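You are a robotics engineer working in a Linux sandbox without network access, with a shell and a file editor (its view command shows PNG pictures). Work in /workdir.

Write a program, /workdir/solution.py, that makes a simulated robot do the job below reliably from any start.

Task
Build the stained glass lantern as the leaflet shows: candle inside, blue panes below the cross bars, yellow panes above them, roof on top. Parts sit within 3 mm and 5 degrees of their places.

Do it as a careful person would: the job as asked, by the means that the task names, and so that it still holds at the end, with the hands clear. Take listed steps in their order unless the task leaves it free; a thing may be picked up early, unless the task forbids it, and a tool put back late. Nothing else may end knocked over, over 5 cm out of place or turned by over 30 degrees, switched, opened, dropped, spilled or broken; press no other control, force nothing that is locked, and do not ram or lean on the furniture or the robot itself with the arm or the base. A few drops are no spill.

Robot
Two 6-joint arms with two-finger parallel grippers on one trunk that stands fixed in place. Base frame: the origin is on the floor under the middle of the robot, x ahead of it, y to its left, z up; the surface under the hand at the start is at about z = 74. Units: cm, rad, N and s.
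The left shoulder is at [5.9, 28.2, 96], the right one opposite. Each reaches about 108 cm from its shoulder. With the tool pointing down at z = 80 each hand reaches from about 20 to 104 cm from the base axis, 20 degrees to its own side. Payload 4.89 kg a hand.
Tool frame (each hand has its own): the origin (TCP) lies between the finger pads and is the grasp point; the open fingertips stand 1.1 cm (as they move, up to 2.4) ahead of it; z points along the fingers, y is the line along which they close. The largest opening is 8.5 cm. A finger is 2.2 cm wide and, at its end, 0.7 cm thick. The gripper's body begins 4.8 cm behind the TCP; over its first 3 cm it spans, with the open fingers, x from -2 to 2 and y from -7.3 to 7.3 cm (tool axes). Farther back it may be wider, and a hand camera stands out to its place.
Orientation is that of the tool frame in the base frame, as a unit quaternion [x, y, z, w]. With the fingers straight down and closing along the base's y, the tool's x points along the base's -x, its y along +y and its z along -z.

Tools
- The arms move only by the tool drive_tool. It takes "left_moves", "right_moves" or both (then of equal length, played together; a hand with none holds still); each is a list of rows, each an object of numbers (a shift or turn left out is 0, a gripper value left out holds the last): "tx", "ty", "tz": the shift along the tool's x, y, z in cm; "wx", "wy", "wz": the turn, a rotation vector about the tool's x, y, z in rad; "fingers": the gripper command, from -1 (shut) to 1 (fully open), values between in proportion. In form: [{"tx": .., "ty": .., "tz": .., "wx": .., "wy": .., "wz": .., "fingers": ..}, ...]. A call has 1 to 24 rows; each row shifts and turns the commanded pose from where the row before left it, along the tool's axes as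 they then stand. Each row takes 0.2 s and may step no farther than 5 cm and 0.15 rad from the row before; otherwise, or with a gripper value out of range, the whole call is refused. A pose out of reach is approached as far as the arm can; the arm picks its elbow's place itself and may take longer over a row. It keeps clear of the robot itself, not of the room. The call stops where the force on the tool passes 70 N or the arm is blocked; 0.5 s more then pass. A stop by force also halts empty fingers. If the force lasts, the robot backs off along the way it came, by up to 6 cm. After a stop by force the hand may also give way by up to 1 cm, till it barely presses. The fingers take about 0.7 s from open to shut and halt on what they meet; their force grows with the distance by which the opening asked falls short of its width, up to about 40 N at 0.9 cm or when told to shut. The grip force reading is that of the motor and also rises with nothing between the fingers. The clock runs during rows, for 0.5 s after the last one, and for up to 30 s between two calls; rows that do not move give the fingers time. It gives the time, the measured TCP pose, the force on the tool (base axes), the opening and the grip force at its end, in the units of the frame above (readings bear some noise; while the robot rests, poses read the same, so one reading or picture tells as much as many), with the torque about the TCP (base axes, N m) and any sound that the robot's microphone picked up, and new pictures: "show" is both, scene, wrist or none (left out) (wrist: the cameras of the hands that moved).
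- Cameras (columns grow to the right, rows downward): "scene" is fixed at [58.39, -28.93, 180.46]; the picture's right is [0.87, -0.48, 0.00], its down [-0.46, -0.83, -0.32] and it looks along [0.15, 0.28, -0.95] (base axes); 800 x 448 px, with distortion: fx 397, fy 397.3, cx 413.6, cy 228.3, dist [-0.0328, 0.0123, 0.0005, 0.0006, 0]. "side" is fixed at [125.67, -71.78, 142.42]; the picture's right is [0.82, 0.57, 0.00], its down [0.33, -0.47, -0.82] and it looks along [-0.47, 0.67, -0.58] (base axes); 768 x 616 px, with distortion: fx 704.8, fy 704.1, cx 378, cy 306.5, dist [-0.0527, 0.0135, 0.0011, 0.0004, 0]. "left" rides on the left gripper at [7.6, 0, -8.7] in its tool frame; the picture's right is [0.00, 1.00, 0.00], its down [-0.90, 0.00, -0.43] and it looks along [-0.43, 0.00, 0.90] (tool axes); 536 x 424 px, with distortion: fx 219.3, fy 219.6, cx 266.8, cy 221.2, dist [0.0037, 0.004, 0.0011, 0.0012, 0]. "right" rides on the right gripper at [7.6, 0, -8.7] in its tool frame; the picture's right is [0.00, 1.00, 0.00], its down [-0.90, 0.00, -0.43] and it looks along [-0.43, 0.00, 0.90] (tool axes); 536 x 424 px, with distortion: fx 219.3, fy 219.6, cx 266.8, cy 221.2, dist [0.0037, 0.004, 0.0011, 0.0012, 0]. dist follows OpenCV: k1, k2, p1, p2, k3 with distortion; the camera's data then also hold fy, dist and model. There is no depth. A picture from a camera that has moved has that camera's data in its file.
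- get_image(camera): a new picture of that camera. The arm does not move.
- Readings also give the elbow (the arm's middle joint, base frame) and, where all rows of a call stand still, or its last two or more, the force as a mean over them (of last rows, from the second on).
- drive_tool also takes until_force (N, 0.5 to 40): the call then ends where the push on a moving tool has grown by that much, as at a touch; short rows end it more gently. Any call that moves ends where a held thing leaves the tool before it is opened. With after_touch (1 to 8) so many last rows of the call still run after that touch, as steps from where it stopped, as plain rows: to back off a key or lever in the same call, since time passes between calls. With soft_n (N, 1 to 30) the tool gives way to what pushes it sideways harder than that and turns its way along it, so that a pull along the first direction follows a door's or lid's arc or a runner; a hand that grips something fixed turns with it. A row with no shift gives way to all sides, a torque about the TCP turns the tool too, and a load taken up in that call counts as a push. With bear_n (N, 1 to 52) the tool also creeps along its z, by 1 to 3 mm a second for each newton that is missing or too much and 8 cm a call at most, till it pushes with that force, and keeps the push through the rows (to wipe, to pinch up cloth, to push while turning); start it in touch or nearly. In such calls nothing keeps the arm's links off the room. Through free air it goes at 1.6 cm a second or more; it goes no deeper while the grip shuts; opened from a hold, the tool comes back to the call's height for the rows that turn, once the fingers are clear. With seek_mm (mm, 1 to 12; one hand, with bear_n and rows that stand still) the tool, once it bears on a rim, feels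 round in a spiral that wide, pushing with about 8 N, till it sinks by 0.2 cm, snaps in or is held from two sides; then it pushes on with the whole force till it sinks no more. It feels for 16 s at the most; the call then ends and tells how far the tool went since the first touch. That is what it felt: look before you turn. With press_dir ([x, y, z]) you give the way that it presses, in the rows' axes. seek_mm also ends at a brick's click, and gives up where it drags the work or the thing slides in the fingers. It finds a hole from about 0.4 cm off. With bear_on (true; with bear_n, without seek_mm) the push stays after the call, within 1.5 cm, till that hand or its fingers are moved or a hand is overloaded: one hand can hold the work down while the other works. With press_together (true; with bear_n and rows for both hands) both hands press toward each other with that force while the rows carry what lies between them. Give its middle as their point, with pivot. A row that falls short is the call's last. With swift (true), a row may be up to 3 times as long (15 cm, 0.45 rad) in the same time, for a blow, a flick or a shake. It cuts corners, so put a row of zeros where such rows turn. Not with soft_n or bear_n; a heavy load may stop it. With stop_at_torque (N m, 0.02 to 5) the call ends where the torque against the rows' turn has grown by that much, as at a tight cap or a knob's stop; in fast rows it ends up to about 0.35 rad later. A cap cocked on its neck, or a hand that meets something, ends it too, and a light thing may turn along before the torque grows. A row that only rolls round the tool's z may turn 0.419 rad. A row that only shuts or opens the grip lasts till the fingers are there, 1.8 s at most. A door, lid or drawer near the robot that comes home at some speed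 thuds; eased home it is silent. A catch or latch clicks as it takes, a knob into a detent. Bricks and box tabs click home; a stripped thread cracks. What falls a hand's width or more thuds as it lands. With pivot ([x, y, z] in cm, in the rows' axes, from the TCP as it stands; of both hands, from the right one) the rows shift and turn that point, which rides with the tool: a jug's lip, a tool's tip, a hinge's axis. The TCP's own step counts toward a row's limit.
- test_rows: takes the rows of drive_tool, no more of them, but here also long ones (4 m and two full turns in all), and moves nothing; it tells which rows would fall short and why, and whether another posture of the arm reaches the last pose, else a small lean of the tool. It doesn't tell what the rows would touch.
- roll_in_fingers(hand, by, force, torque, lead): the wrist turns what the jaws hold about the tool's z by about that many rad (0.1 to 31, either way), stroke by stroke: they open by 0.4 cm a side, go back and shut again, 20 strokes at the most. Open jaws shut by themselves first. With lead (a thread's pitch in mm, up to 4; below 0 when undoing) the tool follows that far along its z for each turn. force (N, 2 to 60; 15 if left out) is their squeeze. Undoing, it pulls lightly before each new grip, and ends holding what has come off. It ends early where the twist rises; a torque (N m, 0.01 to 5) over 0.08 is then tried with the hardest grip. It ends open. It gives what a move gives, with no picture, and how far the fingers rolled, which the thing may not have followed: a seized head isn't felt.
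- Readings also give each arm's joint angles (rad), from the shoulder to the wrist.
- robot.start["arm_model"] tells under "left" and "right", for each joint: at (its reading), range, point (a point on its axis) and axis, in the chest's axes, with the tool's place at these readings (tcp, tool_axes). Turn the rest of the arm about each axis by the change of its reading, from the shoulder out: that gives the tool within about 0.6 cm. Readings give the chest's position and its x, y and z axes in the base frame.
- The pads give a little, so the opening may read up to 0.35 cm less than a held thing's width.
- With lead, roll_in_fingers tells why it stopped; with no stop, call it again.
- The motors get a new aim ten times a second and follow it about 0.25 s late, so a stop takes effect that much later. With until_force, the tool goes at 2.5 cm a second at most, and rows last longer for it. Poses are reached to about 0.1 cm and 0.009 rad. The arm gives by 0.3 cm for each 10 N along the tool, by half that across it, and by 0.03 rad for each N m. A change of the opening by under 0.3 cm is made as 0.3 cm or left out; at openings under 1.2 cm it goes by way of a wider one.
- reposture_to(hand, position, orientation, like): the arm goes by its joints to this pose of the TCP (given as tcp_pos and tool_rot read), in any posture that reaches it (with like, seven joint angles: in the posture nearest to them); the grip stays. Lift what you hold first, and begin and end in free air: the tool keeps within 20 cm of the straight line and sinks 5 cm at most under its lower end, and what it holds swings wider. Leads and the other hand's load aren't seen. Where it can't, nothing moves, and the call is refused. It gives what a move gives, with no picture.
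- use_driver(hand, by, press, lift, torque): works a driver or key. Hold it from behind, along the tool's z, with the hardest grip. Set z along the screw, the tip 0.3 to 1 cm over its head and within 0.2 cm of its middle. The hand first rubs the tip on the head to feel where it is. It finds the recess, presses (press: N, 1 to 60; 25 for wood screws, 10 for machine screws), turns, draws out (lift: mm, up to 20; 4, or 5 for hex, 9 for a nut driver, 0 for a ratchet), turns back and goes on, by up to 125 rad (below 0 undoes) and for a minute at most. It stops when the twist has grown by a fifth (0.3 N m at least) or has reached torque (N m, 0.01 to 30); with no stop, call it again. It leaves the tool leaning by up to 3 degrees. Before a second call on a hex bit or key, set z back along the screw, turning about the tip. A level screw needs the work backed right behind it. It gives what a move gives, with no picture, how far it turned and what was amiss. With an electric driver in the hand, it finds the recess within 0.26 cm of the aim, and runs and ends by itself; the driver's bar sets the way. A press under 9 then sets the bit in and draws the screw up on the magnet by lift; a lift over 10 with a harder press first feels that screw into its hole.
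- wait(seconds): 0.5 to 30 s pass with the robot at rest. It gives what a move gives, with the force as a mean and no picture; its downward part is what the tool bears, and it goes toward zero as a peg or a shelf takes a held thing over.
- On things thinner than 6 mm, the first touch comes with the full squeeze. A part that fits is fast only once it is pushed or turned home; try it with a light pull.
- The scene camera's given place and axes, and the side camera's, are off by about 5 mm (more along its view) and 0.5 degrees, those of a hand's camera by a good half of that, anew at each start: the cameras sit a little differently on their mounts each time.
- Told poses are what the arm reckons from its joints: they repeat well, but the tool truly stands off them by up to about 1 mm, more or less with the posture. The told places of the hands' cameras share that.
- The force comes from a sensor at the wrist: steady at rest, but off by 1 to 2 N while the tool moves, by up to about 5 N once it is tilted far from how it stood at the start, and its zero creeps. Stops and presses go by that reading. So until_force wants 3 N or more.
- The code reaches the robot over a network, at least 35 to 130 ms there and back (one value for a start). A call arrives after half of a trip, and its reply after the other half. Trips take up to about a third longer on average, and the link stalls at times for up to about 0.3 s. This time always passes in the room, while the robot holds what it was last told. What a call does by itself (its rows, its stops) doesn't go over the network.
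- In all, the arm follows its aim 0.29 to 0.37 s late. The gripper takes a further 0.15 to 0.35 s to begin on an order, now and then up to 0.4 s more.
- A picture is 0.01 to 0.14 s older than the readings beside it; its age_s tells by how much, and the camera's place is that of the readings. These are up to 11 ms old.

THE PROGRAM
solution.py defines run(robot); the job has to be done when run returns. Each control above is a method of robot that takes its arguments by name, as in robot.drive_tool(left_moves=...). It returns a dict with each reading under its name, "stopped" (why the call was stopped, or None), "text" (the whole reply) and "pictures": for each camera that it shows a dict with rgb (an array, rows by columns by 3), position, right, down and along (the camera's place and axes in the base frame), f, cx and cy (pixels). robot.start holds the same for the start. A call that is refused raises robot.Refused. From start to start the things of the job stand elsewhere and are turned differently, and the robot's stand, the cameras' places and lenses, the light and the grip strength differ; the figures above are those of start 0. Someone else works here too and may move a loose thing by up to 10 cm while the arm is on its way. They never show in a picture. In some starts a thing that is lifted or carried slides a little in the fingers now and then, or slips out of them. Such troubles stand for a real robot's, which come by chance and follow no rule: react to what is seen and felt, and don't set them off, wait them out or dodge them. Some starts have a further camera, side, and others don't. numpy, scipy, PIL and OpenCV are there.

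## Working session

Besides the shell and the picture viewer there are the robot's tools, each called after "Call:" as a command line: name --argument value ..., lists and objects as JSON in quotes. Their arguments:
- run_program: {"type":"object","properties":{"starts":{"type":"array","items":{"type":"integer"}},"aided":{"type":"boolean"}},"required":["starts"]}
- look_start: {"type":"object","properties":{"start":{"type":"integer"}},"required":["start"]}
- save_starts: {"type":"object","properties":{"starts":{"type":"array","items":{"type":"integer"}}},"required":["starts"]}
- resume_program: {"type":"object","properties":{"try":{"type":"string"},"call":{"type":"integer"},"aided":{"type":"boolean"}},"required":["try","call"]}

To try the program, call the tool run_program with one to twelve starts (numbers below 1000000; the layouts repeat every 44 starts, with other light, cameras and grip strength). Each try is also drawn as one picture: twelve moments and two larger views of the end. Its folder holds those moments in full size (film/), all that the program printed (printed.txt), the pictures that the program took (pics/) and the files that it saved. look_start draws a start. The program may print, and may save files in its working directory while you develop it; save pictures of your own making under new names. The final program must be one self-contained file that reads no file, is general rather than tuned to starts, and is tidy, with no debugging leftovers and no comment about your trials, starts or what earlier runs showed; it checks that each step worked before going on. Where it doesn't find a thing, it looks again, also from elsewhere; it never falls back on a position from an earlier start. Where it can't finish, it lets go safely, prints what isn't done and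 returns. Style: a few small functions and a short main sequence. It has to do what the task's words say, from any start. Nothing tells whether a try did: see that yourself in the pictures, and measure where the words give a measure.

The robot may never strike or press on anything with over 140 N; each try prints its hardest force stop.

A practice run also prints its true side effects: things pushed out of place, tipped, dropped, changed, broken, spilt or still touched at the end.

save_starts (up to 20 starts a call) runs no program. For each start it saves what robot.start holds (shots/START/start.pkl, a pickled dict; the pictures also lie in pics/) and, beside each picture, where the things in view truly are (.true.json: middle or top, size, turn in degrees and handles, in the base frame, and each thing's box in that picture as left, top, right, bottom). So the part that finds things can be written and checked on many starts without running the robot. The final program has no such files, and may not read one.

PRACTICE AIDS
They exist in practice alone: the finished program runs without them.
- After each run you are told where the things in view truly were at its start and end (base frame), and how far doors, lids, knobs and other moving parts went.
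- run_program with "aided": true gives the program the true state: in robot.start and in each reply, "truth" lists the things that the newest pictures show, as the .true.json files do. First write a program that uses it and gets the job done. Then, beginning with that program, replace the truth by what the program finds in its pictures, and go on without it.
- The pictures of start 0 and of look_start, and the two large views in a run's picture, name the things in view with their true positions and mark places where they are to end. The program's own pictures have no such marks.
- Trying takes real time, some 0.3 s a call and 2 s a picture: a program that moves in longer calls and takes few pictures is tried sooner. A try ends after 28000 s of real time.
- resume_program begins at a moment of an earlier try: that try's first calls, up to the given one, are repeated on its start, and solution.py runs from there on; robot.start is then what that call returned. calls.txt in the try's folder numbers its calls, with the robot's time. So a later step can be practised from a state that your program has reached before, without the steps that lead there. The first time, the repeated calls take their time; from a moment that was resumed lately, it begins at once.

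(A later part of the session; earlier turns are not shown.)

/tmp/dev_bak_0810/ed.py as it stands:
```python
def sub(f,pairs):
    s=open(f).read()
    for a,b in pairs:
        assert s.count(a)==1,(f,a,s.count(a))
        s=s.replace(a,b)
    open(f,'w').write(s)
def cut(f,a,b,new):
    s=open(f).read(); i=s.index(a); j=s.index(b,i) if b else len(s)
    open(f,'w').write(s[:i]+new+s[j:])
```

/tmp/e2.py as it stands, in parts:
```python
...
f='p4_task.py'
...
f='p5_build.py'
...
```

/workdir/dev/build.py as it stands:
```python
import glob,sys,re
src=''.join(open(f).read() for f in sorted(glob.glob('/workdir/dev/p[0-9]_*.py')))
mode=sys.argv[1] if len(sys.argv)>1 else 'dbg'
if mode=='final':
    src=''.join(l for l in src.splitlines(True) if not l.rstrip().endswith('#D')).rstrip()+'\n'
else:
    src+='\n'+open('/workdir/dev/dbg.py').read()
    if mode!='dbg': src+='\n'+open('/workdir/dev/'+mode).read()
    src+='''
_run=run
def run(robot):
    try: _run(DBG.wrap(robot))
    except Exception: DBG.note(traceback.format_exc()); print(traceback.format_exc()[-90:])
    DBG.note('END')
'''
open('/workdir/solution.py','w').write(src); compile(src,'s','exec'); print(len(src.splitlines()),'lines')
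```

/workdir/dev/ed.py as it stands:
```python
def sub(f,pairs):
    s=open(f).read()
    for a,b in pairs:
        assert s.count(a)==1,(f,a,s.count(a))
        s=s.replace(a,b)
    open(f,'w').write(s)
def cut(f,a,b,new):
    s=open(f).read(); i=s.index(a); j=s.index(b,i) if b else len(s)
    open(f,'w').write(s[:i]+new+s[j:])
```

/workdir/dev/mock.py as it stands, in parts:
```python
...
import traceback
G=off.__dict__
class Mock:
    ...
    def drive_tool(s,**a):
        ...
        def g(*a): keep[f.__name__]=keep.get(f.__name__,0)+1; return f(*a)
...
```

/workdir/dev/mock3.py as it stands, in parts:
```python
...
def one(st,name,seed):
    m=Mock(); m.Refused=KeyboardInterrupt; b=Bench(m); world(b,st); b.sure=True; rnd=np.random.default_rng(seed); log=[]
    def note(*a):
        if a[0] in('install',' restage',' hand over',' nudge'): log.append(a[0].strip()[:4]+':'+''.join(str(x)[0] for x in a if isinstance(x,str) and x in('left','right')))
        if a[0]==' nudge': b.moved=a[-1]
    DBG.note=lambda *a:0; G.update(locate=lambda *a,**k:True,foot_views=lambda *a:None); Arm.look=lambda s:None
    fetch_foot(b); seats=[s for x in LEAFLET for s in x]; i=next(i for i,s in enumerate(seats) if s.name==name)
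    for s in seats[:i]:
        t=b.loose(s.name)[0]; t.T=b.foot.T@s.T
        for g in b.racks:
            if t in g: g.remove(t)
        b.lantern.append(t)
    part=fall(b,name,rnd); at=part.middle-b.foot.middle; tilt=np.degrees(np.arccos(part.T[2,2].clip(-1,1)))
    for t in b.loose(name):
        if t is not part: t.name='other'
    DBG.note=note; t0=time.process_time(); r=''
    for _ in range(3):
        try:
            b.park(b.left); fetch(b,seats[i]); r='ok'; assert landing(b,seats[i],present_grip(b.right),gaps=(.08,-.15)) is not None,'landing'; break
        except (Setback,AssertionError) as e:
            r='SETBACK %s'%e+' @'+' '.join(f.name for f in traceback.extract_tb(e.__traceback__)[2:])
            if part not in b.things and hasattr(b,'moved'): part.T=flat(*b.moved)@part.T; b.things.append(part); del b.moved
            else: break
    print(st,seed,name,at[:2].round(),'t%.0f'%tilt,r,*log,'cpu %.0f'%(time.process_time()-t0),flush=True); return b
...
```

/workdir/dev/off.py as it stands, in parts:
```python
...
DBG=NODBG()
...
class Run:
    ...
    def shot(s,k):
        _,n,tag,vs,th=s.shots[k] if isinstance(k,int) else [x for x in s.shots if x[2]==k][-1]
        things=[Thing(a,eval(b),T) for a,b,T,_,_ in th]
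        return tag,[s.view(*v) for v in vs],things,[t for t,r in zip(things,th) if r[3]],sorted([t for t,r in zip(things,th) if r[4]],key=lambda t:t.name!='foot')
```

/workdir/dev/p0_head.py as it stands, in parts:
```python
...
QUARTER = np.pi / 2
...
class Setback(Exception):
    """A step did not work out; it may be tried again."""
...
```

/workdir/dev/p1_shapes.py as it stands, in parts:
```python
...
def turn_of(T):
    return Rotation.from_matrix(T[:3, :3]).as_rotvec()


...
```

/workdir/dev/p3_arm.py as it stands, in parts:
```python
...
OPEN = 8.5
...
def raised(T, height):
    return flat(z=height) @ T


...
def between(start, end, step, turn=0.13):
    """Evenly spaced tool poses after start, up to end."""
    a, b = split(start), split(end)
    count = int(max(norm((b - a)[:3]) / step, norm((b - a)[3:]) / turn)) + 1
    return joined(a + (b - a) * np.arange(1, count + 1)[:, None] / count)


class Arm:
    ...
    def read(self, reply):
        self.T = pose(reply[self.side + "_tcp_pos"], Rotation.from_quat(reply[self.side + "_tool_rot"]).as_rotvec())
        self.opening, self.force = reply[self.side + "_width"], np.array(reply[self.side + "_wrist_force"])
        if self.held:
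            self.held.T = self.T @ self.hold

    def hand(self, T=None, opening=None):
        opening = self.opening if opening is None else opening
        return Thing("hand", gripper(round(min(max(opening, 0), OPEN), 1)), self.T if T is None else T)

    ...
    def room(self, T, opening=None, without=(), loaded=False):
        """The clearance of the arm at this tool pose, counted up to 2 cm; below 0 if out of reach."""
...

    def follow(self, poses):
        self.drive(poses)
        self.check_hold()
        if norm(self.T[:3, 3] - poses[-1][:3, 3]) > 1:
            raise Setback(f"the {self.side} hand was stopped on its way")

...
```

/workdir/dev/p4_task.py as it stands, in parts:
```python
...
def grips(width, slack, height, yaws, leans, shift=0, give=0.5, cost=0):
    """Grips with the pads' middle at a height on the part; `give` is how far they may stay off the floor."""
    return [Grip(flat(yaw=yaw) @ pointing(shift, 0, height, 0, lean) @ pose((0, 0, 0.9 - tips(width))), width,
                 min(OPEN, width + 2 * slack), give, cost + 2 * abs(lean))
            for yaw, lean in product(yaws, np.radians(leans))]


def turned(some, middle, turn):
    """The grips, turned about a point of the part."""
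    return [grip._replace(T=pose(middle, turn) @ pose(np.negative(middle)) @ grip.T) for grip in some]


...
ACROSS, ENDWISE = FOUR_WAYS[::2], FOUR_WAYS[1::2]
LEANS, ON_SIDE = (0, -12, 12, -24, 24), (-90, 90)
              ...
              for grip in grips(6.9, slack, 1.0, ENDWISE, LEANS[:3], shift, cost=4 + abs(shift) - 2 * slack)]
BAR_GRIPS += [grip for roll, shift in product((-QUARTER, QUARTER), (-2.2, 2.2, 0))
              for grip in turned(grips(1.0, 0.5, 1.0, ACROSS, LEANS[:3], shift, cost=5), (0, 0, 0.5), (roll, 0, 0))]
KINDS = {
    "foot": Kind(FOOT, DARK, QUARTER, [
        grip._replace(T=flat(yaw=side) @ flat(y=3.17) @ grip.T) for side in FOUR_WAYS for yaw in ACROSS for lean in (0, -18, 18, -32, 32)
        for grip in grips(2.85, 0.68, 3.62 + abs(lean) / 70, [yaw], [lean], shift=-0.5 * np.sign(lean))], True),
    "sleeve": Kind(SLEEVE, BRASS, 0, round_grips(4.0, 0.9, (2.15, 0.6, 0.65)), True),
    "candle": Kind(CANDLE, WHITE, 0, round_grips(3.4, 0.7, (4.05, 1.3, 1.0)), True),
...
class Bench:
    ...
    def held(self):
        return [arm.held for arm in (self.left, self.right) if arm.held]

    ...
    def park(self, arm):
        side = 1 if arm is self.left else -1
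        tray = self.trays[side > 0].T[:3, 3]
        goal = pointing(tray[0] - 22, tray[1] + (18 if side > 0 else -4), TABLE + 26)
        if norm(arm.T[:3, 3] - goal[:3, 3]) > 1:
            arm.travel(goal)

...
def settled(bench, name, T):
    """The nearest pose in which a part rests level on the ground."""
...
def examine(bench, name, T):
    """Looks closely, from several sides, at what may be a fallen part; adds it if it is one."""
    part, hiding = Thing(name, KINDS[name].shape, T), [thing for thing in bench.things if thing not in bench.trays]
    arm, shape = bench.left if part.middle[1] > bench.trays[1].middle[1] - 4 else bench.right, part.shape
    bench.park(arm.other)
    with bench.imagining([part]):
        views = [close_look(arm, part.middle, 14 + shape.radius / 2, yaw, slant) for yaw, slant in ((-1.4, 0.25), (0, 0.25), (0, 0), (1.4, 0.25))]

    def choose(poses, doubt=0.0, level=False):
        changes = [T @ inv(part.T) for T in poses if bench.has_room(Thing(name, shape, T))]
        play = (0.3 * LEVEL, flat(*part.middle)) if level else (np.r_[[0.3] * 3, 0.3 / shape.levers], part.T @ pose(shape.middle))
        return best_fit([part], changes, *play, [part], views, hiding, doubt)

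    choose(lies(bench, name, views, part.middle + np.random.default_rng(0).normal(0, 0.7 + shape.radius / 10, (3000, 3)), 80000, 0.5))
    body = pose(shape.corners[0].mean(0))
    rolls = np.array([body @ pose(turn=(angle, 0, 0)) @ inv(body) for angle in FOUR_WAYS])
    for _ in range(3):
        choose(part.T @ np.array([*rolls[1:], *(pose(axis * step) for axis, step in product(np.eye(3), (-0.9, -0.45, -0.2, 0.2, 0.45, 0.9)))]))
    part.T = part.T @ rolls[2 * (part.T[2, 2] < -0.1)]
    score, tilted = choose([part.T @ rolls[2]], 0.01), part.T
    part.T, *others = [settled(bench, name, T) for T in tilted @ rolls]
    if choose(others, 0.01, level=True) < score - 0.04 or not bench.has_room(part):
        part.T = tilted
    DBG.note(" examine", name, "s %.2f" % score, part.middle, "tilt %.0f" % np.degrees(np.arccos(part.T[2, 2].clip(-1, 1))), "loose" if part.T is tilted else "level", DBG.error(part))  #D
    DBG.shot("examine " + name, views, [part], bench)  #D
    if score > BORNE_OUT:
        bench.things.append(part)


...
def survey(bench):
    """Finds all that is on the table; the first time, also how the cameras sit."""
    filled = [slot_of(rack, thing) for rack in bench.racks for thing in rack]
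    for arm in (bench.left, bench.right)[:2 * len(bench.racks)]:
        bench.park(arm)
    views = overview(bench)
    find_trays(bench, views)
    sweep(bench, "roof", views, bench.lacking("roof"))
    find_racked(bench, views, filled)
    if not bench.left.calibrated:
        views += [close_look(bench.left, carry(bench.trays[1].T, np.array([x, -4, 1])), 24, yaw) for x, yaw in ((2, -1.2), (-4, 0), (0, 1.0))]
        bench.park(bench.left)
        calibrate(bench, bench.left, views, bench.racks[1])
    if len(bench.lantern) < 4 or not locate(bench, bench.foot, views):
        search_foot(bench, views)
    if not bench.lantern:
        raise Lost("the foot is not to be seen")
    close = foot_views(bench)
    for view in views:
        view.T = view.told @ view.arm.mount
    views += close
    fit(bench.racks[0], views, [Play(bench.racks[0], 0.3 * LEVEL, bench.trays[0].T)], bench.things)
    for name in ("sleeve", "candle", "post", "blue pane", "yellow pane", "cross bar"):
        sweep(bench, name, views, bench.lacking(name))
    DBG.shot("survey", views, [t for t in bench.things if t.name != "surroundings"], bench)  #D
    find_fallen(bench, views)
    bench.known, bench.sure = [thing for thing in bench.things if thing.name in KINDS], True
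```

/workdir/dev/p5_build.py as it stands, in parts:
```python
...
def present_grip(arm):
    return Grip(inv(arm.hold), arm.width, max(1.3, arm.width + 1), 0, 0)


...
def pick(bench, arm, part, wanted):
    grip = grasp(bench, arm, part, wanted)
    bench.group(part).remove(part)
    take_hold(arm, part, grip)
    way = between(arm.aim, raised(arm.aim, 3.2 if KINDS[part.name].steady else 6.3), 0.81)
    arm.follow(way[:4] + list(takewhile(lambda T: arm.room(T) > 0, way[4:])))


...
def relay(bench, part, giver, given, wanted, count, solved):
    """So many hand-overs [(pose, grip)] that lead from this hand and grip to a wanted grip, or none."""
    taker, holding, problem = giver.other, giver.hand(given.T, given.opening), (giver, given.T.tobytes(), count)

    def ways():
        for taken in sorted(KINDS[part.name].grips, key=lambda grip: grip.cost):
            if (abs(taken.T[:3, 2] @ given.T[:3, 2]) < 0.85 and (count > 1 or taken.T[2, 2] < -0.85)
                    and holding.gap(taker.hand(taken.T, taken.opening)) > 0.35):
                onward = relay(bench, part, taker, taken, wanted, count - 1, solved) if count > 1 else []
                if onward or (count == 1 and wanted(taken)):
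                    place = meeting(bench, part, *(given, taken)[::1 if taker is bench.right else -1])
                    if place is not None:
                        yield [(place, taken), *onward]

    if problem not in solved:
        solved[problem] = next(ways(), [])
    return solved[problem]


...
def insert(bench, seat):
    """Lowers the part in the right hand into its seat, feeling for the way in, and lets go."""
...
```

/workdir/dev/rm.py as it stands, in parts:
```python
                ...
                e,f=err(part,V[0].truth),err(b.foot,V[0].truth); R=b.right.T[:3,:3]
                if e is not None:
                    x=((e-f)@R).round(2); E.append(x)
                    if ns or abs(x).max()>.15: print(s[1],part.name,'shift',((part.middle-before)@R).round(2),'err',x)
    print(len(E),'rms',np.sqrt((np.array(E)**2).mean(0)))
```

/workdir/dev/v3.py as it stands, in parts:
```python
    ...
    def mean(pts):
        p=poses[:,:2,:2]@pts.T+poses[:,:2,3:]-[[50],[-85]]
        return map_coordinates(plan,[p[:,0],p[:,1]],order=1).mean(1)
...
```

```bash
cd /workdir/dev; python - <<'EOF'
from ed import *
sub('p4_task.py',[('part.T, *others = [settled(bench, name, T) for T in tilted @ rolls]','part.T, *others = sorted((settled(bench, name, T) for T in tilted @ rolls), key=lambda T: -round(T[2, 2]))')])
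sub('rm.py',[("                if e is not None:\n","                old=[t for t in r.shot(k)[3] if t.name==part.name][-1]\n                if e is None and norm(old.middle-part.middle)>.12: print(s[1],part.name,'differs',((part.middle-old.middle)@R).round(2))\n                if e is not None:\n"),("print(len(E),'rms',np.sqrt((np.array(E)**2).mean(0)))","if E: print(len(E),'rms',np.sqrt((np.array(E)**2).mean(0)))")])
EOF
python rm.py 012_0 012_15 012_3 013_12 013_9 > /tmp/o1.txt 2>&1 & python rm.py 014_50 014_54 014_57 014_60 014_62 014_63 014_65 > /tmp/o2.txt 2>&1; wait; cat /tmp/o1.txt /tmp/o2.txt
```

```text
== 012_0
207 blue pane differs [-0.14 -0.    0.02]
323 blue pane shift [ 0.49  0.02 -0.1 ] err [ 0.33 -0.06 -0.  ]
338 blue pane shift [ 0.02  0.03 -0.02] err [ 0.23 -0.05 -0.04]
574 yellow pane shift [-0.02  0.01 -0.02] err [ 0.26 -0.09  0.08]
== 012_15
430 blue pane shift [ 0.22  0.02 -0.33] err [ 0.01  0.01 -0.24]
696 yellow pane shift [-0.01  0.01 -0.06] err [-0.17  0.02  0.01]
== 012_3
171 post shift [0.04 0.01 0.  ] err [-0.44  0.04 -0.44]
195 post shift [ 0.04 -0.    0.03] err [-0.46  0.02 -0.43]
213 post shift [-0.02  0.01  0.04] err [-0.43  0.03 -0.39]
256 post shift [ 0.06  0.04 -0.03] err [-0.42 -0.01 -0.43]
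281 post shift [0.02 0.01 0.04] err [-0.43 -0.03 -0.32]
306 post shift [ 0.01 -0.    0.05] err [-0.46  0.05 -0.32]
327 post shift [0.05 0.   0.01] err [-0.43  0.03 -0.35]
428 blue pane shift [ 0.18  0.03 -0.14] err [ 0.02 -0.16 -0.27]
586 cross bar shift [-0.01  0.01  0.03] err [ 0.2  -0.15 -0.02]
== 013_12
436 cross bar shift [ 0.02 -0.01  0.  ] err [-0.05  0.16 -0.05]
== 013_9
84 rms [0.147 0.061 0.126]
== 014_50
137 post differs [ 7.65 -7.58 -3.85]
== 014_54
130 post differs [-0.01  7.74 -3.97]
153 post differs [ 7.46 -0.07 -3.76]
175 post differs [ 7.46  7.7  -3.96]
== 014_57
129 post differs [ 0.07  7.54 -3.84]
154 post differs [ 7.54 -0.04 -3.85]
176 post differs [ 7.67  7.65 -3.88]
== 014_60
141 post differs [ 9.32 -5.08 -3.96]
165 post differs [ 7.36  2.07 -3.87]
== 014_62
138 post differs [ 7.68 -7.67 -3.78]
163 post differs [ 7.6   0.03 -4.01]
== 014_63
178 post differs [-0.05  7.56 -3.85]
== 014_65
131 post differs [ 7.67  0.06 -3.8 ]
154 post differs [-0.09  7.65 -3.95]
176 post differs [ 7.57  7.58 -3.84]
```

```bash
cd /workdir/dev; sed -i "s/^G=off.__dict__/G=off.__dict__\ndef blind(): G.update(gauge=lambda *a:True); Arm.look=lambda s:None/; s/^    Arm.look=lambda s:None/    blind()/" mock.py; sed -i 's/Arm.look=lambda s:None/blind()/' mock2.py mock3.py; cat > /tmp/b1.py <<'EOF'
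import sys; sys.path.insert(0,'/workdir/dev')
from mock3 import *
import mock3
op=G['pick']
def pk(b,arm,part,w):
    op(b,arm,part,w); g=present_grip(arm); print('  pick',arm.side,part.middle,g.T[:3,3],g.T[:3,2],g.T[:3,1],g.width,g.opening)
G['pick']=pk
for s in eval(sys.argv[1]): one(s,'cross bar',s)
EOF
python /tmp/b1.py "[1,6]" & python mock.py 0 1 2 3 4 5 6 7; wait
```

```text
0 ok 20 sim 918 calls 435 cpu 53 6 1 
  pick right [69.898 -9.677 77.65 ] [2.2  2.15 0.5 ] [ 0. -1. -0.] [-0. -0.  1.] 1.0 2.0
  pick left [67.862 -3.85  77.65 ] [-2.512  2.326  0.5  ] [ 0.208 -0.978 -0.   ] [-0. -0.  1.] 1.0 2.0
1 1 cross bar [-10.  -0.] t90 SETBACK no hand can bring a cross bar @bring_near nudg:r rest:r inst:l cpu 87
1 ok 20 sim 900 calls 430 cpu 59 6 1 
  pick right [ 66.129 -11.731  77.65 ] [2.2  2.15 0.5 ] [ 0. -1. -0.] [-0. -0.  1.] 1.0 2.0
  pick left [ 69.464 -10.115  77.65 ] [-2.512  2.326  0.5  ] [ 0.208 -0.978 -0.   ] [-0. -0.  1.] 1.0 2.0
6 6 cross bar [-18.   6.] t90 SETBACK no hand can bring a cross bar @bring_near rest:r inst:l cpu 58
2 ok 20 sim 894 calls 419 cpu 47 5 1 
3 ok 20 sim 842 calls 399 cpu 46 5 0 
4 ok 20 sim 839 calls 397 cpu 40 3 2 
5 ok 20 sim 907 calls 426 cpu 53 6 0 
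6 ok 20 sim 879 calls 411 cpu 46 5 1 
7 ok 20 sim 953 calls 462 cpu 57 9 0 
```

```bash
cd /workdir/dev; python - <<'EOF'
from ed import *
cut('p4_task.py','BAR_GRIPS += [grip for roll, shift','KINDS = {','''BAR_GRIPS += [grip for roll, (width, yaws, shift) in product(
                  (0, -QUARTER, QUARTER), ((1.0, ACROSS, -2.2), (1.0, ACROSS, 2.2), (1.0, ACROSS, 0), (6.9, ENDWISE, 0)))
              for grip in turned(grips(width, 0.5, 1.0, yaws, LEANS + (-36, 36), shift, give=0.7, cost=5), (0, 0, 0.5), (roll, 0, 0))]
''')
sub('p5_build.py',[('giver.hand(given.T, given.opening), (giver','giver.hand(given.T, max(given.opening, given.width + 1)), (giver')])
EOF
timeout 550 python mock3.py cross_bar "range(0,20,2)" > /tmp/o1.txt & timeout 550 python mock3.py cross_bar "range(1,20,2)" > /tmp/o2.txt; wait; cat /tmp/o1.txt /tmp/o2.txt
```

```text
0 0 cross bar [-10.  18.] t0 ok inst: cpu 3
2 2 cross bar [-10.   2.] t0 ok rest:r inst: cpu 7
4 4 cross bar [ 6. 15.] t90 ok inst:r hand:l hand:r cpu 11
6 6 cross bar [-18.   6.] t90 ok inst:l hand:r cpu 6
8 8 cross bar [-8. 14.] t0 ok nudg:r nudg:r rest:r inst: cpu 23
10 10 cross bar [1. 9.] t90 ok inst:l hand:r cpu 7
12 12 cross bar [ 3. 16.] t0 ok inst: cpu 2
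14 14 cross bar [5. 7.] t90 ok inst:l hand:r cpu 5
16 16 cross bar [ 4. -6.] t90 SETBACK no hand can bring a cross bar @bring_near cpu 11
18 18 cross bar [ 3. 19.] t90 ok inst:l hand:r cpu 5
1 1 cross bar [-10.  -0.] t90 ok inst:l hand:r cpu 6
3 3 cross bar [14. 17.] t90 ok inst:l hand:r cpu 4
5 5 cross bar [-7. 20.] t0 ok rest:r inst: cpu 4
7 7 cross bar [14. 10.] t90 ok inst:l hand:r cpu 5
9 9 cross bar [4. 8.] t0 SETBACK no hand can bring a cross bar @bring_near cpu 12
11 11 cross bar [-2. 16.] t90 ok inst:r hand:l hand:r cpu 9
13 13 cross bar [-2. 13.] t0 ok inst: cpu 3
15 15 cross bar [ 9. 16.] t90 ok inst:l hand:r cpu 8
17 17 cross bar [-1. 17.] t0 ok inst: cpu 3
19 19 cross bar [-0.  9.] t90 SETBACK no hand can bring a cross bar @bring_near cpu 11
```

```bash
cd /workdir/dev; python - <<'EOF'
from ed import *
sub('p3_arm.py',[('''    def follow(self, poses):''','''    def rise(self, height):
        """Goes straight up by this much, or as far as there is room."""
        least = min(0.3, self.room(self.aim)) - 0.2
        self.follow(list(takewhile(lambda T: self.room(T) > least, between(self.aim, raised(self.aim, height), 0.81))) or [self.aim])

    def follow(self, poses):''')])
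sub('p5_build.py',[('''    way = between(arm.aim, raised(arm.aim, 3.2 if KINDS[part.name].steady else 6.3), 0.81)
    arm.follow(way[:4] + list(takewhile(lambda T: arm.room(T) > 0, way[4:])))
''','''    arm.rise(3.2 if KINDS[part.name].steady else 6.3)
''')])
sub('p4_task.py',[('''    for arm in (bench.left, bench.right)[:2 * len(bench.racks)]:
        bench.park(arm)
    views = overview''','''    for arm in sorted((bench.left, bench.right)[:2 * len(bench.racks)], key=lambda arm: arm.opening):
        arm.rise(6)
        bench.park(arm)
    views = overview''')])
EOF
cat > e9.py <<'EOF'
_drive,_pick,_install=Arm.drive,pick,install
P={'sleeve':.5,'candle':.4,'post':.2,'blue pane':.3,'cross bar':.3,'yellow pane':.25,'roof':.3}
class X: seat=None; want=False; rnd=None
def install(bench,seat):
    if seat is not X.seat: X.seat=seat; X.want=X.rnd.random()<P[seat.name]
    return _install(bench,seat)
def pick(bench,arm,part,wanted):
    arm.fuse=None
    if X.want and part.name==X.seat.name: arm.fuse=int(X.rnd.integers(2,26))
    _pick(bench,arm,part,wanted)
def drive(self,poses,**o):
    k=getattr(self,'fuse',None)
    if not self.held or k is None or o: return _drive(self,poses,**o)
    if k>=len(poses): self.fuse-=len(poses); return _drive(self,poses)
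    self.fuse=None; X.want=False
    if k>20: _drive(self,poses[:k-10]); poses=poses[k-10:]; k=10
    line=[self.aim,*poses[:k+3]]
    rows=[dict(zip(("tx","ty","tz","wx","wy","wz"),map(float,(*s[:3,3],*turn_of(s))))) for s in (inv(a)@b for a,b in zip(line,line[1:]))]
    rows[max(0,k-1)]['fingers']=2*min(OPEN,max(1.3,self.width+.8))/OPEN-1
    self.read(self.robot.drive_tool(**{self.side+'_moves':rows})); self.aim=self.T
    DBG.note('DROP',self.held.name,self.side,self.held.middle); self.robot.wait(seconds=.5); self.grip(0)
    return False
Arm.drive=drive
def persist(bench, step, *details):
    for attempt in range(6):
        try:
            if not bench.sure: survey(bench)
            return step(bench, *details)
        except (Setback, bench.left.robot.Refused) as setback:
            DBG.note("SETBACK", setback,'@',*[f.name for f in traceback.extract_tb(setback.__traceback__)[1:]])
            bench.sure, trouble = bench.sure and not isinstance(setback, Lost) and attempt % 2 == 0, setback
    raise Setback(trouble)
_full=run
def run(robot):
    X.rnd=np.random.default_rng(int(robot.start['pictures']['scene']['rgb'].astype(int).sum())); _full(robot)
EOF
python mock.py 8 9 10 11 & python mock.py 12 13 14 15; wait; python build.py e9.py
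```

```text
8 ok 20 sim 908 calls 431 cpu 42 6 1  press cross bar 0.04 -0.04
12 ok 20 sim 973 calls 471 cpu 53 7 2 
9 ok 20 sim 888 calls 421 cpu 45 5 1 
13 ok 20 sim 864 calls 409 cpu 41 5 0  press cross bar 0.04 -0.04
10 ok 20 sim 968 calls 466 cpu 48 8 1 
14 ok 20 sim 843 calls 399 cpu 43 5 0 
11 ok 20 sim 904 calls 423 cpu 34 6 0  press cross bar 0.04 -0.04
15 ok 20 sim 1095 calls 531 cpu 39 13 2 
1760 lines
```

```bash
cd /workdir/dev; grep "^15 " /tmp/m_a.txt; python - <<'EOF'
from ed import *
sub('p4_task.py',[('''    for arm in sorted((bench.left, bench.right)[:2 * len(bench.racks)], key=lambda arm: arm.opening):
        arm.rise(6)
''','''    for arm in (bench.left, bench.right)[:2 * len(bench.racks)]:
        arm.rise(6)
''')])
EOF
python build.py e9.py; (nohup nice sh -c 'python mock.py $(seq 15 39) > /tmp/m_c.txt 2>&1' >/dev/null 2>&1 &)
```

```text
15 ok 20 sim 1030 calls 494 cpu 46 13 2 
1760 lines
```

Call:
run_program --starts '[66,68,69,71,73,74]' --aided true

```text
start 66: the program ran to its end; ended at 1623 s after 753 calls; force stops 0; side effects: none; picture: runs/016_start66/film.png
truly, at the start (base frame, cm): lantern foot middle [79.2, -16.1, 75.6], turned 83.0 degrees; candle sleeve middle [69.8, -29.6, 76.0], turned -86.0 degrees; battery candle middle [85.0, -43.0, 77.8], turned 74.0 degrees; corner post middle [78.9, -43.4, 82.1], turned -86.0 degrees; lantern pane middle [85.7, 16.6, 77.3], turned -89.0 degrees; lantern pane middle [75.3, 16.5, 77.3], turned -89.0 degrees; cross bar middle [85.9, -2.0, 75.1], turned -89.0 degrees; corner post middle [79.4, -50.2, 82.1], turned -86.0 degrees; lantern pane middle [85.8, 7.4, 77.3], turned -89.0 degrees; lantern pane middle [75.4, 7.3, 77.3], turned -89.0 degrees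; cross bar middle [78.9, -1.8, 75.1], turned -102.0 degrees; corner post middle [71.9, -44.0, 82.1], turned -86.0 degrees; lantern pane middle [80.5, 16.5, 77.3], turned -89.0 degrees; lantern pane middle [70.1, 16.4, 77.3], turned -89.0 degrees; cross bar middle [75.5, -2.1, 75.1], turned -89.0 degrees; corner post middle [72.5, -50.7, 82.1], turned -86.0 degrees
truly, at the end (base frame, cm): lantern foot middle [79.2, -16.1, 75.6], turned 83.0 degrees; candle sleeve middle [79.2, -16.1, 78.0], turned 177.0 degrees; battery candle middle [79.2, -16.1, 80.2], turned 111.0 degrees; corner post middle [83.4, -12.8, 82.3], turned -97.0 degrees; lantern pane middle [85.7, 16.6, 77.3], turned -89.0 degrees; lantern pane middle [75.3, 16.5, 77.3], turned -89.0 degrees; cross bar middle [85.9, -2.0, 75.1], turned -89.0 degrees; corner post middle [75.0, -19.4, 82.3], turned 173.0 degrees; lantern pane middle [85.8, 7.4, 77.3], turned -89.0 degrees; lantern pane middle [75.4, 7.3, 77.3], turned -89.0 degrees; cross bar middle [78.9, -1.8, 75.1], turned -102.0 degrees; corner post middle [67.7, -24.7, 74.7], turned 91.0 degrees; lantern pane middle [80.5, 16.5, 77.3], turned -89.0 degrees; lantern pane middle [70.1, 16.4, 77.3], turned -89.0 degrees; cross bar middle [75.5, -2.1, 75.1], turned -89.0 degrees; corner post middle [82.5, -20.3, 82.3], turned -97.0 degrees
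Stopped: the left hand missed the post. Not fitted: post, blue pane, blue pane, blue pane, blue pane, cross bar, cross bar, cross bar, cross bar, yellow pane, yellow pane, yellow pane, yellow pane, roof.

start 68: the program ran to its end; ended at 675 s after 322 calls; force stops 0; side effects: none; picture: runs/016_start68/film.png
truly, at the start (base frame, cm): lantern foot middle [83.2, -11.0, 75.6], turned -102.0 degrees; candle sleeve middle [70.6, -23.4, 76.0], turned -89.0 degrees; battery candle middle [71.3, -32.9, 77.8], turned 173.0 degrees; corner post middle [78.8, -37.8, 82.1], turned -89.0 degrees; lantern pane middle [85.2, 22.4, 77.3], turned -88.0 degrees; lantern pane middle [74.8, 22.0, 77.3], turned -88.0 degrees; cross bar middle [85.9, 3.8, 75.1], turned -88.0 degrees; corner post middle [78.9, -44.6, 82.1], turned -89.0 degrees; lantern pane middle [85.5, 13.2, 77.3], turned -88.0 degrees; lantern pane middle [75.1, 12.8, 77.3], turned -88.0 degrees; cross bar middle [80.7, 3.6, 75.1], turned -88.0 degrees; corner post middle [71.8, -37.9, 82.1], turned -89.0 degrees; lantern pane middle [80.0, 22.2, 77.3], turned -88.0 degrees; lantern pane middle [69.6, 21.8, 77.3], turned -88.0 degrees; cross bar middle [75.5, 3.4, 75.1], turned -88.0 degrees; corner post middle [71.9, -44.7, 82.1], turned -89.0 degrees
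truly, at the end (base frame, cm): lantern foot middle [80.4, -11.0, 75.6], turned -103.0 degrees; candle sleeve middle [80.5, -11.1, 78.0], turned -138.0 degrees; battery candle middle [80.6, -11.1, 80.2], turned -147.0 degrees; corner post middle [78.8, -37.8, 82.1], turned -89.0 degrees; lantern pane middle [85.2, 22.4, 77.3], turned -88.0 degrees; lantern pane middle [74.8, 22.0, 77.3], turned -88.0 degrees; cross bar middle [85.9, 3.8, 75.1], turned -88.0 degrees; corner post middle [78.9, -44.6, 82.1], turned -89.0 degrees; lantern pane middle [85.5, 13.2, 77.3], turned -88.0 degrees; lantern pane middle [75.1, 12.8, 77.3], turned -88.0 degrees; cross bar middle [80.7, 3.6, 75.1], turned -88.0 degrees; corner post middle [71.8, -37.9, 82.1], turned -89.0 degrees; lantern pane middle [80.0, 22.2, 77.3], turned -88.0 degrees; lantern pane middle [69.6, 21.8, 77.3], turned -88.0 degrees; cross bar middle [75.5, 3.4, 75.1], turned -88.0 degrees; corner post middle [71.9, -44.7, 82.1], turned -89.0 degrees
Stopped: the left camera cannot get a close view. Not fitted: candle, post, post, post, post, blue pane, blue pane, blue pane, blue pane, cross bar, cross bar, cross bar, cross bar, yellow pane, yellow pane, yellow pane, yellow pane, roof.

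start 69: the program ran to its end; ended at 2148 s after 1081 calls; force stops 0; side effects: none; picture: runs/016_start69/film.png
truly, at the start (base frame, cm): lantern foot middle [88.3, -25.8, 75.6], turned 149.0 degrees; candle sleeve middle [70.0, -39.0, 76.0], turned -90.0 degrees; battery candle middle [70.0, -46.0, 77.8], turned -90.0 degrees; corner post middle [78.0, -53.5, 82.1], turned -90.0 degrees; lantern pane middle [84.8, 6.7, 77.3], turned -90.0 degrees; lantern pane middle [74.4, 6.7, 77.3], turned -90.0 degrees; cross bar middle [84.8, -11.9, 75.1], turned -90.0 degrees; corner post middle [78.0, -60.3, 82.1], turned -90.0 degrees; lantern pane middle [84.8, -2.5, 77.3], turned -90.0 degrees; lantern pane middle [74.4, -2.5, 77.3], turned -90.0 degrees; cross bar middle [77.4, -10.5, 75.1], turned -179.0 degrees; corner post middle [71.0, -53.5, 82.1], turned -90.0 degrees; lantern pane middle [79.6, 6.7, 77.3], turned -90.0 degrees; lantern pane middle [69.2, 6.7, 77.3], turned -90.0 degrees; cross bar middle [74.2, -20.2, 74.5], turned 100.0 degrees; corner post middle [71.0, -60.3, 82.1], turned -90.0 degrees
truly, at the end (base frame, cm): lantern foot middle [85.2, -25.0, 75.6], turned 155.0 degrees; candle sleeve middle [85.3, -24.9, 78.0], turned -87.0 degrees; battery candle middle [85.3, -24.9, 80.2], turned -54.0 degrees; corner post middle [80.2, -26.8, 82.3], turned -115.0 degrees; lantern pane middle [81.8, -23.4, 79.9], turned 65.0 degrees; lantern pane middle [81.8, -23.3, 86.3], turned 65.0 degrees; cross bar middle [81.8, -23.4, 83.1], turned 65.0 degrees; corner post middle [83.4, -19.9, 82.3], turned -115.0 degrees; lantern pane middle [86.9, -21.5, 79.9], turned 155.0 degrees; lantern pane middle [83.6, -28.4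, 86.3], turned -25.0 degrees; cross bar middle [86.9, -21.6, 83.1], turned 155.0 degrees; corner post middle [87.1, -30.1, 82.3], turned -115.0 degrees; lantern pane middle [83.6, -28.4, 79.9], turned 155.0 degrees; lantern pane middle [86.9, -21.6, 86.3], turned -25.0 degrees; cross bar middle [83.6, -28.5, 83.1], turned 155.0 degrees; corner post middle [90.3, -23.2, 82.3], turned -115.0 degrees
The lantern is built.

start 71: the program ran to its end; ended at 1915 s after 976 calls; force stops 0; side effects: none; picture: runs/016_start71/film.png
truly, at the start (base frame, cm): lantern foot middle [89.2, -10.6, 75.6], turned -94.0 degrees; candle sleeve middle [72.4, -23.3, 76.0], turned -95.0 degrees; battery candle middle [83.9, -37.2, 77.8], turned 135.0 degrees; corner post middle [79.1, -38.4, 82.1], turned -95.0 degrees; lantern pane middle [84.8, 21.7, 77.3], turned -90.0 degrees; lantern pane middle [74.4, 21.7, 77.3], turned -90.0 degrees; cross bar middle [84.8, 3.1, 75.1], turned -90.0 degrees; corner post middle [78.5, -45.2, 82.1], turned -95.0 degrees; lantern pane middle [84.8, 12.5, 77.3], turned -90.0 degrees; lantern pane middle [74.4, 12.5, 77.3], turned -90.0 degrees; cross bar middle [79.6, 3.1, 75.1], turned -90.0 degrees; corner post middle [72.1, -37.8, 82.1], turned -95.0 degrees; lantern pane middle [79.6, 21.7, 77.3], turned -90.0 degrees; lantern pane middle [69.2, 21.7, 77.3], turned -90.0 degrees; cross bar middle [74.4, 3.1, 75.1], turned -90.0 degrees; corner post middle [71.5, -44.6, 82.1], turned -95.0 degrees
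truly, at the end (base frame, cm): lantern foot middle [81.4, -12.6, 75.6], turned -94.0 degrees; candle sleeve middle [81.4, -12.6, 78.0], turned -95.0 degrees; battery candle middle [81.4, -12.6, 80.2], turned 165.0 degrees; corner post middle [77.9, -8.5, 82.3], turned -94.0 degrees; lantern pane middle [81.7, -8.7, 79.9], turned -4.0 degrees; lantern pane middle [75.5, 21.8, 77.3], turned -90.0 degrees; cross bar middle [77.6, -12.3, 83.1], turned 86.0 degrees; corner post middle [77.3, -16.1, 82.3], turned -94.0 degrees; lantern pane middle [77.6, -12.4, 79.9], turned -94.0 degrees; lantern pane middle [74.2, 5.0, 74.7], turned -38.0 degrees; cross bar middle [81.7, -8.8, 83.1], turned -4.0 degrees; corner post middle [85.4, -9.1, 82.3], turned -94.0 degrees; lantern pane middle [81.2, -16.3, 79.9], turned -4.0 degrees; lantern pane middle [70.3, 21.7, 77.3], turned -90.0 degrees; cross bar middle [81.1, -16.3, 83.1], turned -4.0 degrees; corner post middle [84.9, -16.7, 82.3], turned -94.0 degrees
Stopped: the right hand missed the yellow pane. Not fitted: yellow pane, yellow pane, yellow pane, roof.

start 73: the program ran to its end; ended at 1493 s after 785 calls; force stops 0; side effects: none; picture: runs/016_start73/film.png
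truly, at the start (base frame, cm): lantern foot middle [90.8, -21.8, 75.6], turned 92.0 degrees; candle sleeve middle [76.5, -33.5, 76.0], turned -94.0 degrees; battery candle middle [76.0, -40.5, 77.8], turned -94.0 degrees; corner post middle [83.5, -48.5, 82.1], turned -94.0 degrees; lantern pane middle [89.8, 11.7, 77.3], turned -90.0 degrees; lantern pane middle [79.4, 11.7, 77.3], turned -90.0 degrees; cross bar middle [79.5, -15.7, 74.5], turned -153.0 degrees; corner post middle [83.0, -55.3, 82.1], turned -94.0 degrees; lantern pane middle [89.8, 2.5, 77.3], turned -90.0 degrees; lantern pane middle [79.4, 2.5, 77.3], turned -90.0 degrees; cross bar middle [84.6, -6.9, 75.1], turned -90.0 degrees; corner post middle [76.5, -48.0, 82.1], turned -94.0 degrees; lantern pane middle [84.6, 11.7, 77.3], turned -90.0 degrees; lantern pane middle [74.2, 11.7, 77.3], turned -90.0 degrees; cross bar middle [80.3, -8.1, 75.1], turned -55.0 degrees; corner post middle [76.0, -54.8, 82.1], turned -94.0 degrees
truly, at the end (base frame, cm): lantern foot middle [84.0, -22.1, 75.6], turned 92.0 degrees; candle sleeve middle [84.0, -22.1, 78.0], turned -91.0 degrees; battery candle middle [84.0, -22.1, 80.2], turned -76.0 degrees; corner post middle [80.4, -26.0, 82.3], turned -88.0 degrees; lantern pane middle [84.0, -18.2, 79.9], turned 1.0 degrees; lantern pane middle [79.4, 11.7, 77.3], turned -90.0 degrees; cross bar middle [94.2, -13.6, 74.5], turned 180.0 degrees; corner post middle [80.1, -18.4, 82.3], turned -89.0 degrees; lantern pane middle [87.9, -22.0, 79.9], turned -88.0 degrees; lantern pane middle [79.4, 2.5, 77.3], turned -90.0 degrees; cross bar middle [84.6, -6.9, 75.1], turned -90.0 degrees; corner post middle [88.0, -25.7, 82.3], turned -88.0 degrees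; lantern pane middle [84.2, -25.8, 79.9], turned -178.0 degrees; lantern pane middle [74.2, 11.7, 77.3], turned -90.0 degrees; cross bar middle [80.3, -8.1, 75.1], turned -55.0 degrees; corner post middle [87.8, -18.2, 82.3], turned -88.0 degrees
Stopped: no hand can bring a blue pane. Not fitted: blue pane, cross bar, cross bar, cross bar, cross bar, yellow pane, yellow pane, yellow pane, yellow pane, roof.

start 74: the program ran to its end; ended at 848 s after 390 calls; force stops 0; side effects: none; picture: runs/016_start74/film.png
truly, at the start (base frame, cm): lantern foot middle [91.9, -21.8, 75.6], turned 162.0 degrees; candle sleeve middle [75.0, -34.0, 76.0], turned -90.0 degrees; battery candle middle [76.8, -40.0, 77.8], turned -65.0 degrees; corner post middle [83.0, -48.5, 82.1], turned -90.0 degrees; lantern pane middle [90.7, 11.4, 77.3], turned -93.0 degrees; lantern pane middle [80.4, 11.9, 77.3], turned -93.0 degrees; cross bar middle [89.8, -7.2, 75.1], turned -93.0 degrees; corner post middle [83.0, -55.3, 82.1], turned -90.0 degrees; lantern pane middle [90.3, 2.2, 77.3], turned -93.0 degrees; lantern pane middle [79.9, 2.7, 77.3], turned -93.0 degrees; cross bar middle [85.8, -5.5, 75.1], turned 56.0 degrees; corner post middle [76.0, -48.5, 82.1], turned -90.0 degrees; lantern pane middle [85.5, 11.7, 77.3], turned -93.0 degrees; lantern pane middle [75.2, 12.2, 77.3], turned -93.0 degrees; cross bar middle [79.4, -6.6, 75.1], turned -93.0 degrees; corner post middle [76.0, -55.3, 82.1], turned -90.0 degrees
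truly, at the end (base frame, cm): lantern foot middle [84.1, -21.8, 75.6], turned 161.0 degrees; candle sleeve middle [84.0, -21.8, 78.0], turned -84.0 degrees; battery candle middle [84.0, -21.8, 80.2], turned -53.0 degrees; corner post middle [83.0, -48.5, 82.1], turned -90.0 degrees; lantern pane middle [90.7, 11.4, 77.3], turned -93.0 degrees; lantern pane middle [80.4, 11.9, 77.3], turned -93.0 degrees; cross bar middle [89.8, -7.2, 75.1], turned -93.0 degrees; corner post middle [83.0, -55.3, 82.1], turned -90.0 degrees; lantern pane middle [90.3, 2.2, 77.3], turned -93.0 degrees; lantern pane middle [79.9, 2.7, 77.3], turned -93.0 degrees; cross bar middle [85.8, -5.5, 75.1], turned 56.0 degrees; corner post middle [76.0, -48.5, 82.1], turned -90.0 degrees; lantern pane middle [85.5, 11.7, 77.3], turned -93.0 degrees; lantern pane middle [75.2, 12.2, 77.3], turned -93.0 degrees; cross bar middle [79.4, -6.6, 75.1], turned -93.0 degrees; corner post middle [76.0, -55.3, 82.1], turned -90.0 degrees
Stopped: no candle is to be seen. Not fitted: candle, post, post, post, post, blue pane, blue pane, blue pane, blue pane, cross bar, cross bar, cross bar, cross bar, yellow pane, yellow pane, yellow pane, yellow pane, roof.
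```

```bash
cd /workdir; grep -v " ok 20 " /tmp/m_c.txt; for s in 66 68 74; do echo == $s; grep "DROP\|SETBACK\|examine\|restage\|hand over\|nudge\| install\|gauge.* left" runs/016_start$s/out.txt | cut -c1-170; done
```

```text
== 66
33 62s c37 install sleeve [ 69.79 -29.62  76.  ] to [0.  0.  2.6]
42 90s c37 DROP sleeve right [ 77.79 -18.47  80.58]
44 92s c37 SETBACK the sleeve slipped out of the right hand @ install install insert travel move follow check_hold
84 162s c55  examine sleeve s 0.68 [ 75.68 -23.03  75.88] tilt 15 loose [ERR [ 0.081 -0.029 -0.018]]
84 162s c55 install sleeve [ 75.68 -23.03  75.88] to [0.  0.  2.6]
106 204s c57 install candle [ 85.01 -43.05  77.8 ] to [0. 0. 3.]
129 248s c59 install post [ 71.96 -44.08  82.1 ] to [-3.8 -3.8  0.8]
138 265s c61 DROP post right [ 77.07 -27.77  90.7 ]
140 268s c61 SETBACK the post slipped out of the right hand @ install install insert travel move follow check_hold
181 335s c79  examine cross bar s 0.42 [ 63.4  -24.77  75.37] tilt 53 loose 
189 353s c85  examine cross bar s 0.51 [ 69.49 -24.93  74.31] tilt 88 loose 
200 391s c110  examine post s 0.47 [103.96  21.64  75.38] tilt 89 loose 
201 401s c110 install post [ 72.48 -50.81  82.1 ] to [-3.8 -3.8  0.8]
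223 443s c112 install post [ 78.94 -43.49  82.1 ] to [ 3.8 -3.8  0.8]
246 488s c117 install post [ 79.47 -50.25  82.1 ] to [-3.8  3.8  0.8]
255 505s c118 DROP post right [ 75.84 -28.41  87.95]
257 508s c118 SETBACK the post slipped out of the right hand @ install install insert travel move follow check_hold
299 582s c141  examine cross bar s 0.42 [ 63.95 -24.5   74.45] tilt 90 level 
307 601s c148  examine cross bar s 0.43 [ 69.3  -24.97  75.7 ] tilt 46 loose 
316 621s c154  examine cross bar s 0.52 [78.97 -1.82 75.1 ] tilt 0 level [ERR [ 0.069 -0.024 -0.   ]]
325 661s c183  examine post s 0.65 [ 73.89 -41.4   76.65] tilt 80 loose [ERR [-0.008  0.001 -0.049]]
334 682s c191  examine post s 0.29 [67.34  4.95 76.63] tilt 87 loose 
342 703s c201  examine post s 0.35 [69.46  9.76 81.75] tilt 82 loose 
343 716s c202 install post [69.46  9.76 81.75] by left 1
356 739s c203 SETBACK the left hand missed the post @ install install fetch pass_on pick pick grasp
398 818s c226  examine cross bar s 0.39 [ 63.45 -24.78  75.29] tilt 59 loose 
406 837s c231  examine cross bar s 0.49 [ 69.08 -24.77  74.69] tilt 54 loose 
414 873s c257  examine post s 0.64 [ 73.9  -41.43  76.66] tilt 80 loose [ERR [-0.    -0.025 -0.041]]
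422 893s c262  examine post s 0.30 [ 79.49 -38.64  76.36] tilt 79 loose 
423 902s c263 install post [ 73.9  -41.43  76.66] by right 2
437 927s c264  hand over post to left at [68.97  1.19 84.8 ] [ERR [ 0.166 -0.711  0.696]]
440 933s c264 SETBACK the left hand could not take the post over @ install install fetch pass_on hand_over
448 946s c265  hand over post to left at [73.97  1.95 83.79] [ERR [ 0.266 -0.05  -0.011]]
459 967s c266   gauge post s 0.43 [-0.008  0.028  0.08 ] [0.005] left [ERR [ 0.03  -0.284  0.082]]
461 972s c266  hand over post to right at [ 67.93 -10.08  83.88] [ERR [ 0.03  -0.284  0.082]]
488 1023s c268 install post [ 79.49 -38.64  76.36] by right 2
491 1027s c268 SETBACK the post is not where it was @ install install fetch pass_on pick pick grasp miss
534 1096s c290  examine cross bar s 0.43 [ 63.41 -24.77  75.38] tilt 54 loose 
543 1116s c296  examine cross bar s 0.50 [70.37 -2.18 75.1 ] tilt 0 level 
554 1158s c325  examine post s 0.35 [68.7   8.77 76.17] tilt 90 loose 
557 1175s c332  nudge post [68.7   8.77 76.17] right [-2.9   0.78]
561 1192s c332 SETBACK no hand can bring a post @ install install fetch bring_near
605 1269s c356  examine cross bar s 0.48 [75.57 -2.13 75.1 ] tilt 0 level [ERR [ 0.073 -0.028 -0.   ]]
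614 1289s c362  examine cross bar s 0.42 [ 63.22 -24.77  75.39] tilt 54 loose 
625 1311s c370  examine cross bar s 0.50 [85.97 -2.03 75.1 ] tilt 0 level [ERR [ 0.066 -0.031 -0.   ]]
635 1350s c397  examine post s 0.26 [ 67.17 -25.21  76.41] tilt 74 loose [ERR [-0.53 -0.51  1.71]]
644 1371s c407  examine post s 0.35 [68.76  7.84 77.15] tilt 90 loose 
645 1383s c407 install post [68.76  7.84 77.15] by left 1
654 1398s c408 SETBACK the left hand missed the post @ install install fetch pass_on pick pick grasp
656 1402s c409 install post [68.93  8.16 77.15] by left 1
659 1408s c410 SETBACK the left hand cannot take the post @ install install fetch pass_on pick pick grasp
702 1486s c435  examine cross bar s 0.41 [ 63.17 -24.77  75.36] tilt 54 loose 
711 1506s c442  examine cross bar s 0.45 [ 68.61 -24.72  75.42] tilt 46 loose 
722 1555s c474  examine post s 0.40 [103.99  -0.99  76.66] tilt 79 loose 
724 1567s c475 install post [103.99  -0.99  76.66] by left 1
737 1588s c476 SETBACK the left hand missed the post @ install install fetch pass_on pick pick grasp
738 1591s c476 install post [104.2   -0.04  76.66] by left 1
752 1620s c477 SETBACK the left hand missed the post @ install install fetch pass_on pick pick grasp
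== 68
49 102s c36 install sleeve [ 70.49 -23.54  76.  ] to [0.  0.  2.6]
58 118s c37 DROP sleeve right [ 80.32 -11.05  80.11]
60 121s c37 SETBACK the sleeve slipped out of the right hand @ install install insert travel move follow check_hold
100 191s c55  examine sleeve s 0.60 [ 75.03 -17.88  75.4 ] tilt 0 level [ERR [-0.072  0.015  0.   ]]
100 191s c56 install sleeve [ 75.03 -17.88  75.4 ] to [0.  0.  2.6]
132 248s c57 install candle [ 71.21 -32.95  77.8 ] to [0. 0. 3.]
146 271s c59 DROP candle right [ 80.37 -11.01  83.15]
148 274s c59 SETBACK the candle slipped out of the right hand @ install install insert settle follow check_hold
151 281s c59 SETBACK the right hand was stopped on its way @ survey rise follow
183 356s c86 SETBACK the left camera cannot get a close view @ survey find_fallen examine close_look
223 436s c117  examine candle s 0.19 [104.    11.58  75.64] tilt 83 loose 
223 436s c117 SETBACK the left camera cannot get a close view @ survey find_fallen examine close_look
264 531s c157  examine candle s 0.24 [104.    11.28  75.69] tilt 90 level 
272 550s c162  examine candle s 0.23 [104.15   9.5   75.69] tilt 90 level 
281 570s c166  examine candle s 0.13 [103.01  -3.01  78.05] tilt 71 loose 
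290 589s c172  examine candle s 0.21 [103.66  16.08  75.69] tilt 90 level 
290 589s c172 SETBACK the left camera cannot get a close view @ survey find_fallen examine close_look
321 673s c205 SETBACK the left camera cannot get a close view @ survey find_fallen examine close_look
== 74
49 105s c36 install sleeve [ 74.88 -33.99  76.  ] to [0.  0.  2.6]
71 146s c37 install candle [ 76.68 -39.99  77.8 ] to [0. 0. 3.]
84 167s c39 DROP candle right [ 83.95 -21.77  83.1 ]
86 170s c39 SETBACK the candle slipped out of the right hand @ install install insert settle follow check_hold
89 177s c39 SETBACK the right hand was stopped on its way @ survey rise follow
129 268s c80  examine candle s 0.27 [108.11 -11.38  75.68] tilt 90 level 
139 289s c85  examine candle s 0.22 [108.65   0.49  75.57] tilt 99 loose 
148 309s c90  examine candle s 0.27 [108.1  -11.45  75.68] tilt 90 level 
158 331s c95  examine candle s 0.19 [ 73.29 -51.76  78.  ] tilt 8 loose 
167 349s c99  examine candle s 0.27 [108.86   1.99  76.58] tilt 90 loose 
168 356s c99 SETBACK no candle is to be seen @ install install fetch
207 428s c126  examine candle s 0.23 [108.55   0.29  75.69] tilt 90 level 
216 447s c131  examine candle s 0.27 [108.14 -12.35  75.68] tilt 90 level 
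225 466s c137  examine candle s 0.24 [108.68   8.74  75.68] tilt 90 level 
234 489s c143  examine candle s 0.26 [108.13 -11.44  75.68] tilt 90 level 
245 512s c149  examine candle s 0.24 [108.53   1.91  75.69] tilt 90 level 
246 522s c149 SETBACK no candle is to be seen @ install install fetch
285 608s c186  examine candle s 0.25 [108.1  -11.37  75.68] tilt 90 level 
295 628s c192  examine candle s 0.23 [108.53   0.24  75.69] tilt 90 level 
304 644s c198  examine candle s 0.23 [108.38   6.83  75.95] tilt 84 loose 
313 663s c203  examine candle s 0.23 [108.54   0.36  75.69] tilt 90 level 
313 663s c203 SETBACK the left camera cannot get a close view @ survey find_fallen examine close_look
352 761s c243  examine candle s 0.25 [108.14 -12.33  75.69] tilt 90 level 
361 781s c249  examine candle s 0.23 [108.55   0.33  75.68] tilt 90 level 
370 801s c254  examine candle s 0.25 [108.12 -11.26  75.69] tilt 90 level 
379 821s c258  examine candle s 0.22 [108.55   0.21  75.68] tilt 90 level 
389 840s c264  examine candle s 0.26 [108.57   1.99  75.68] tilt 90 level 
390 848s c264 SETBACK no candle is to be seen @ install install fetch
```

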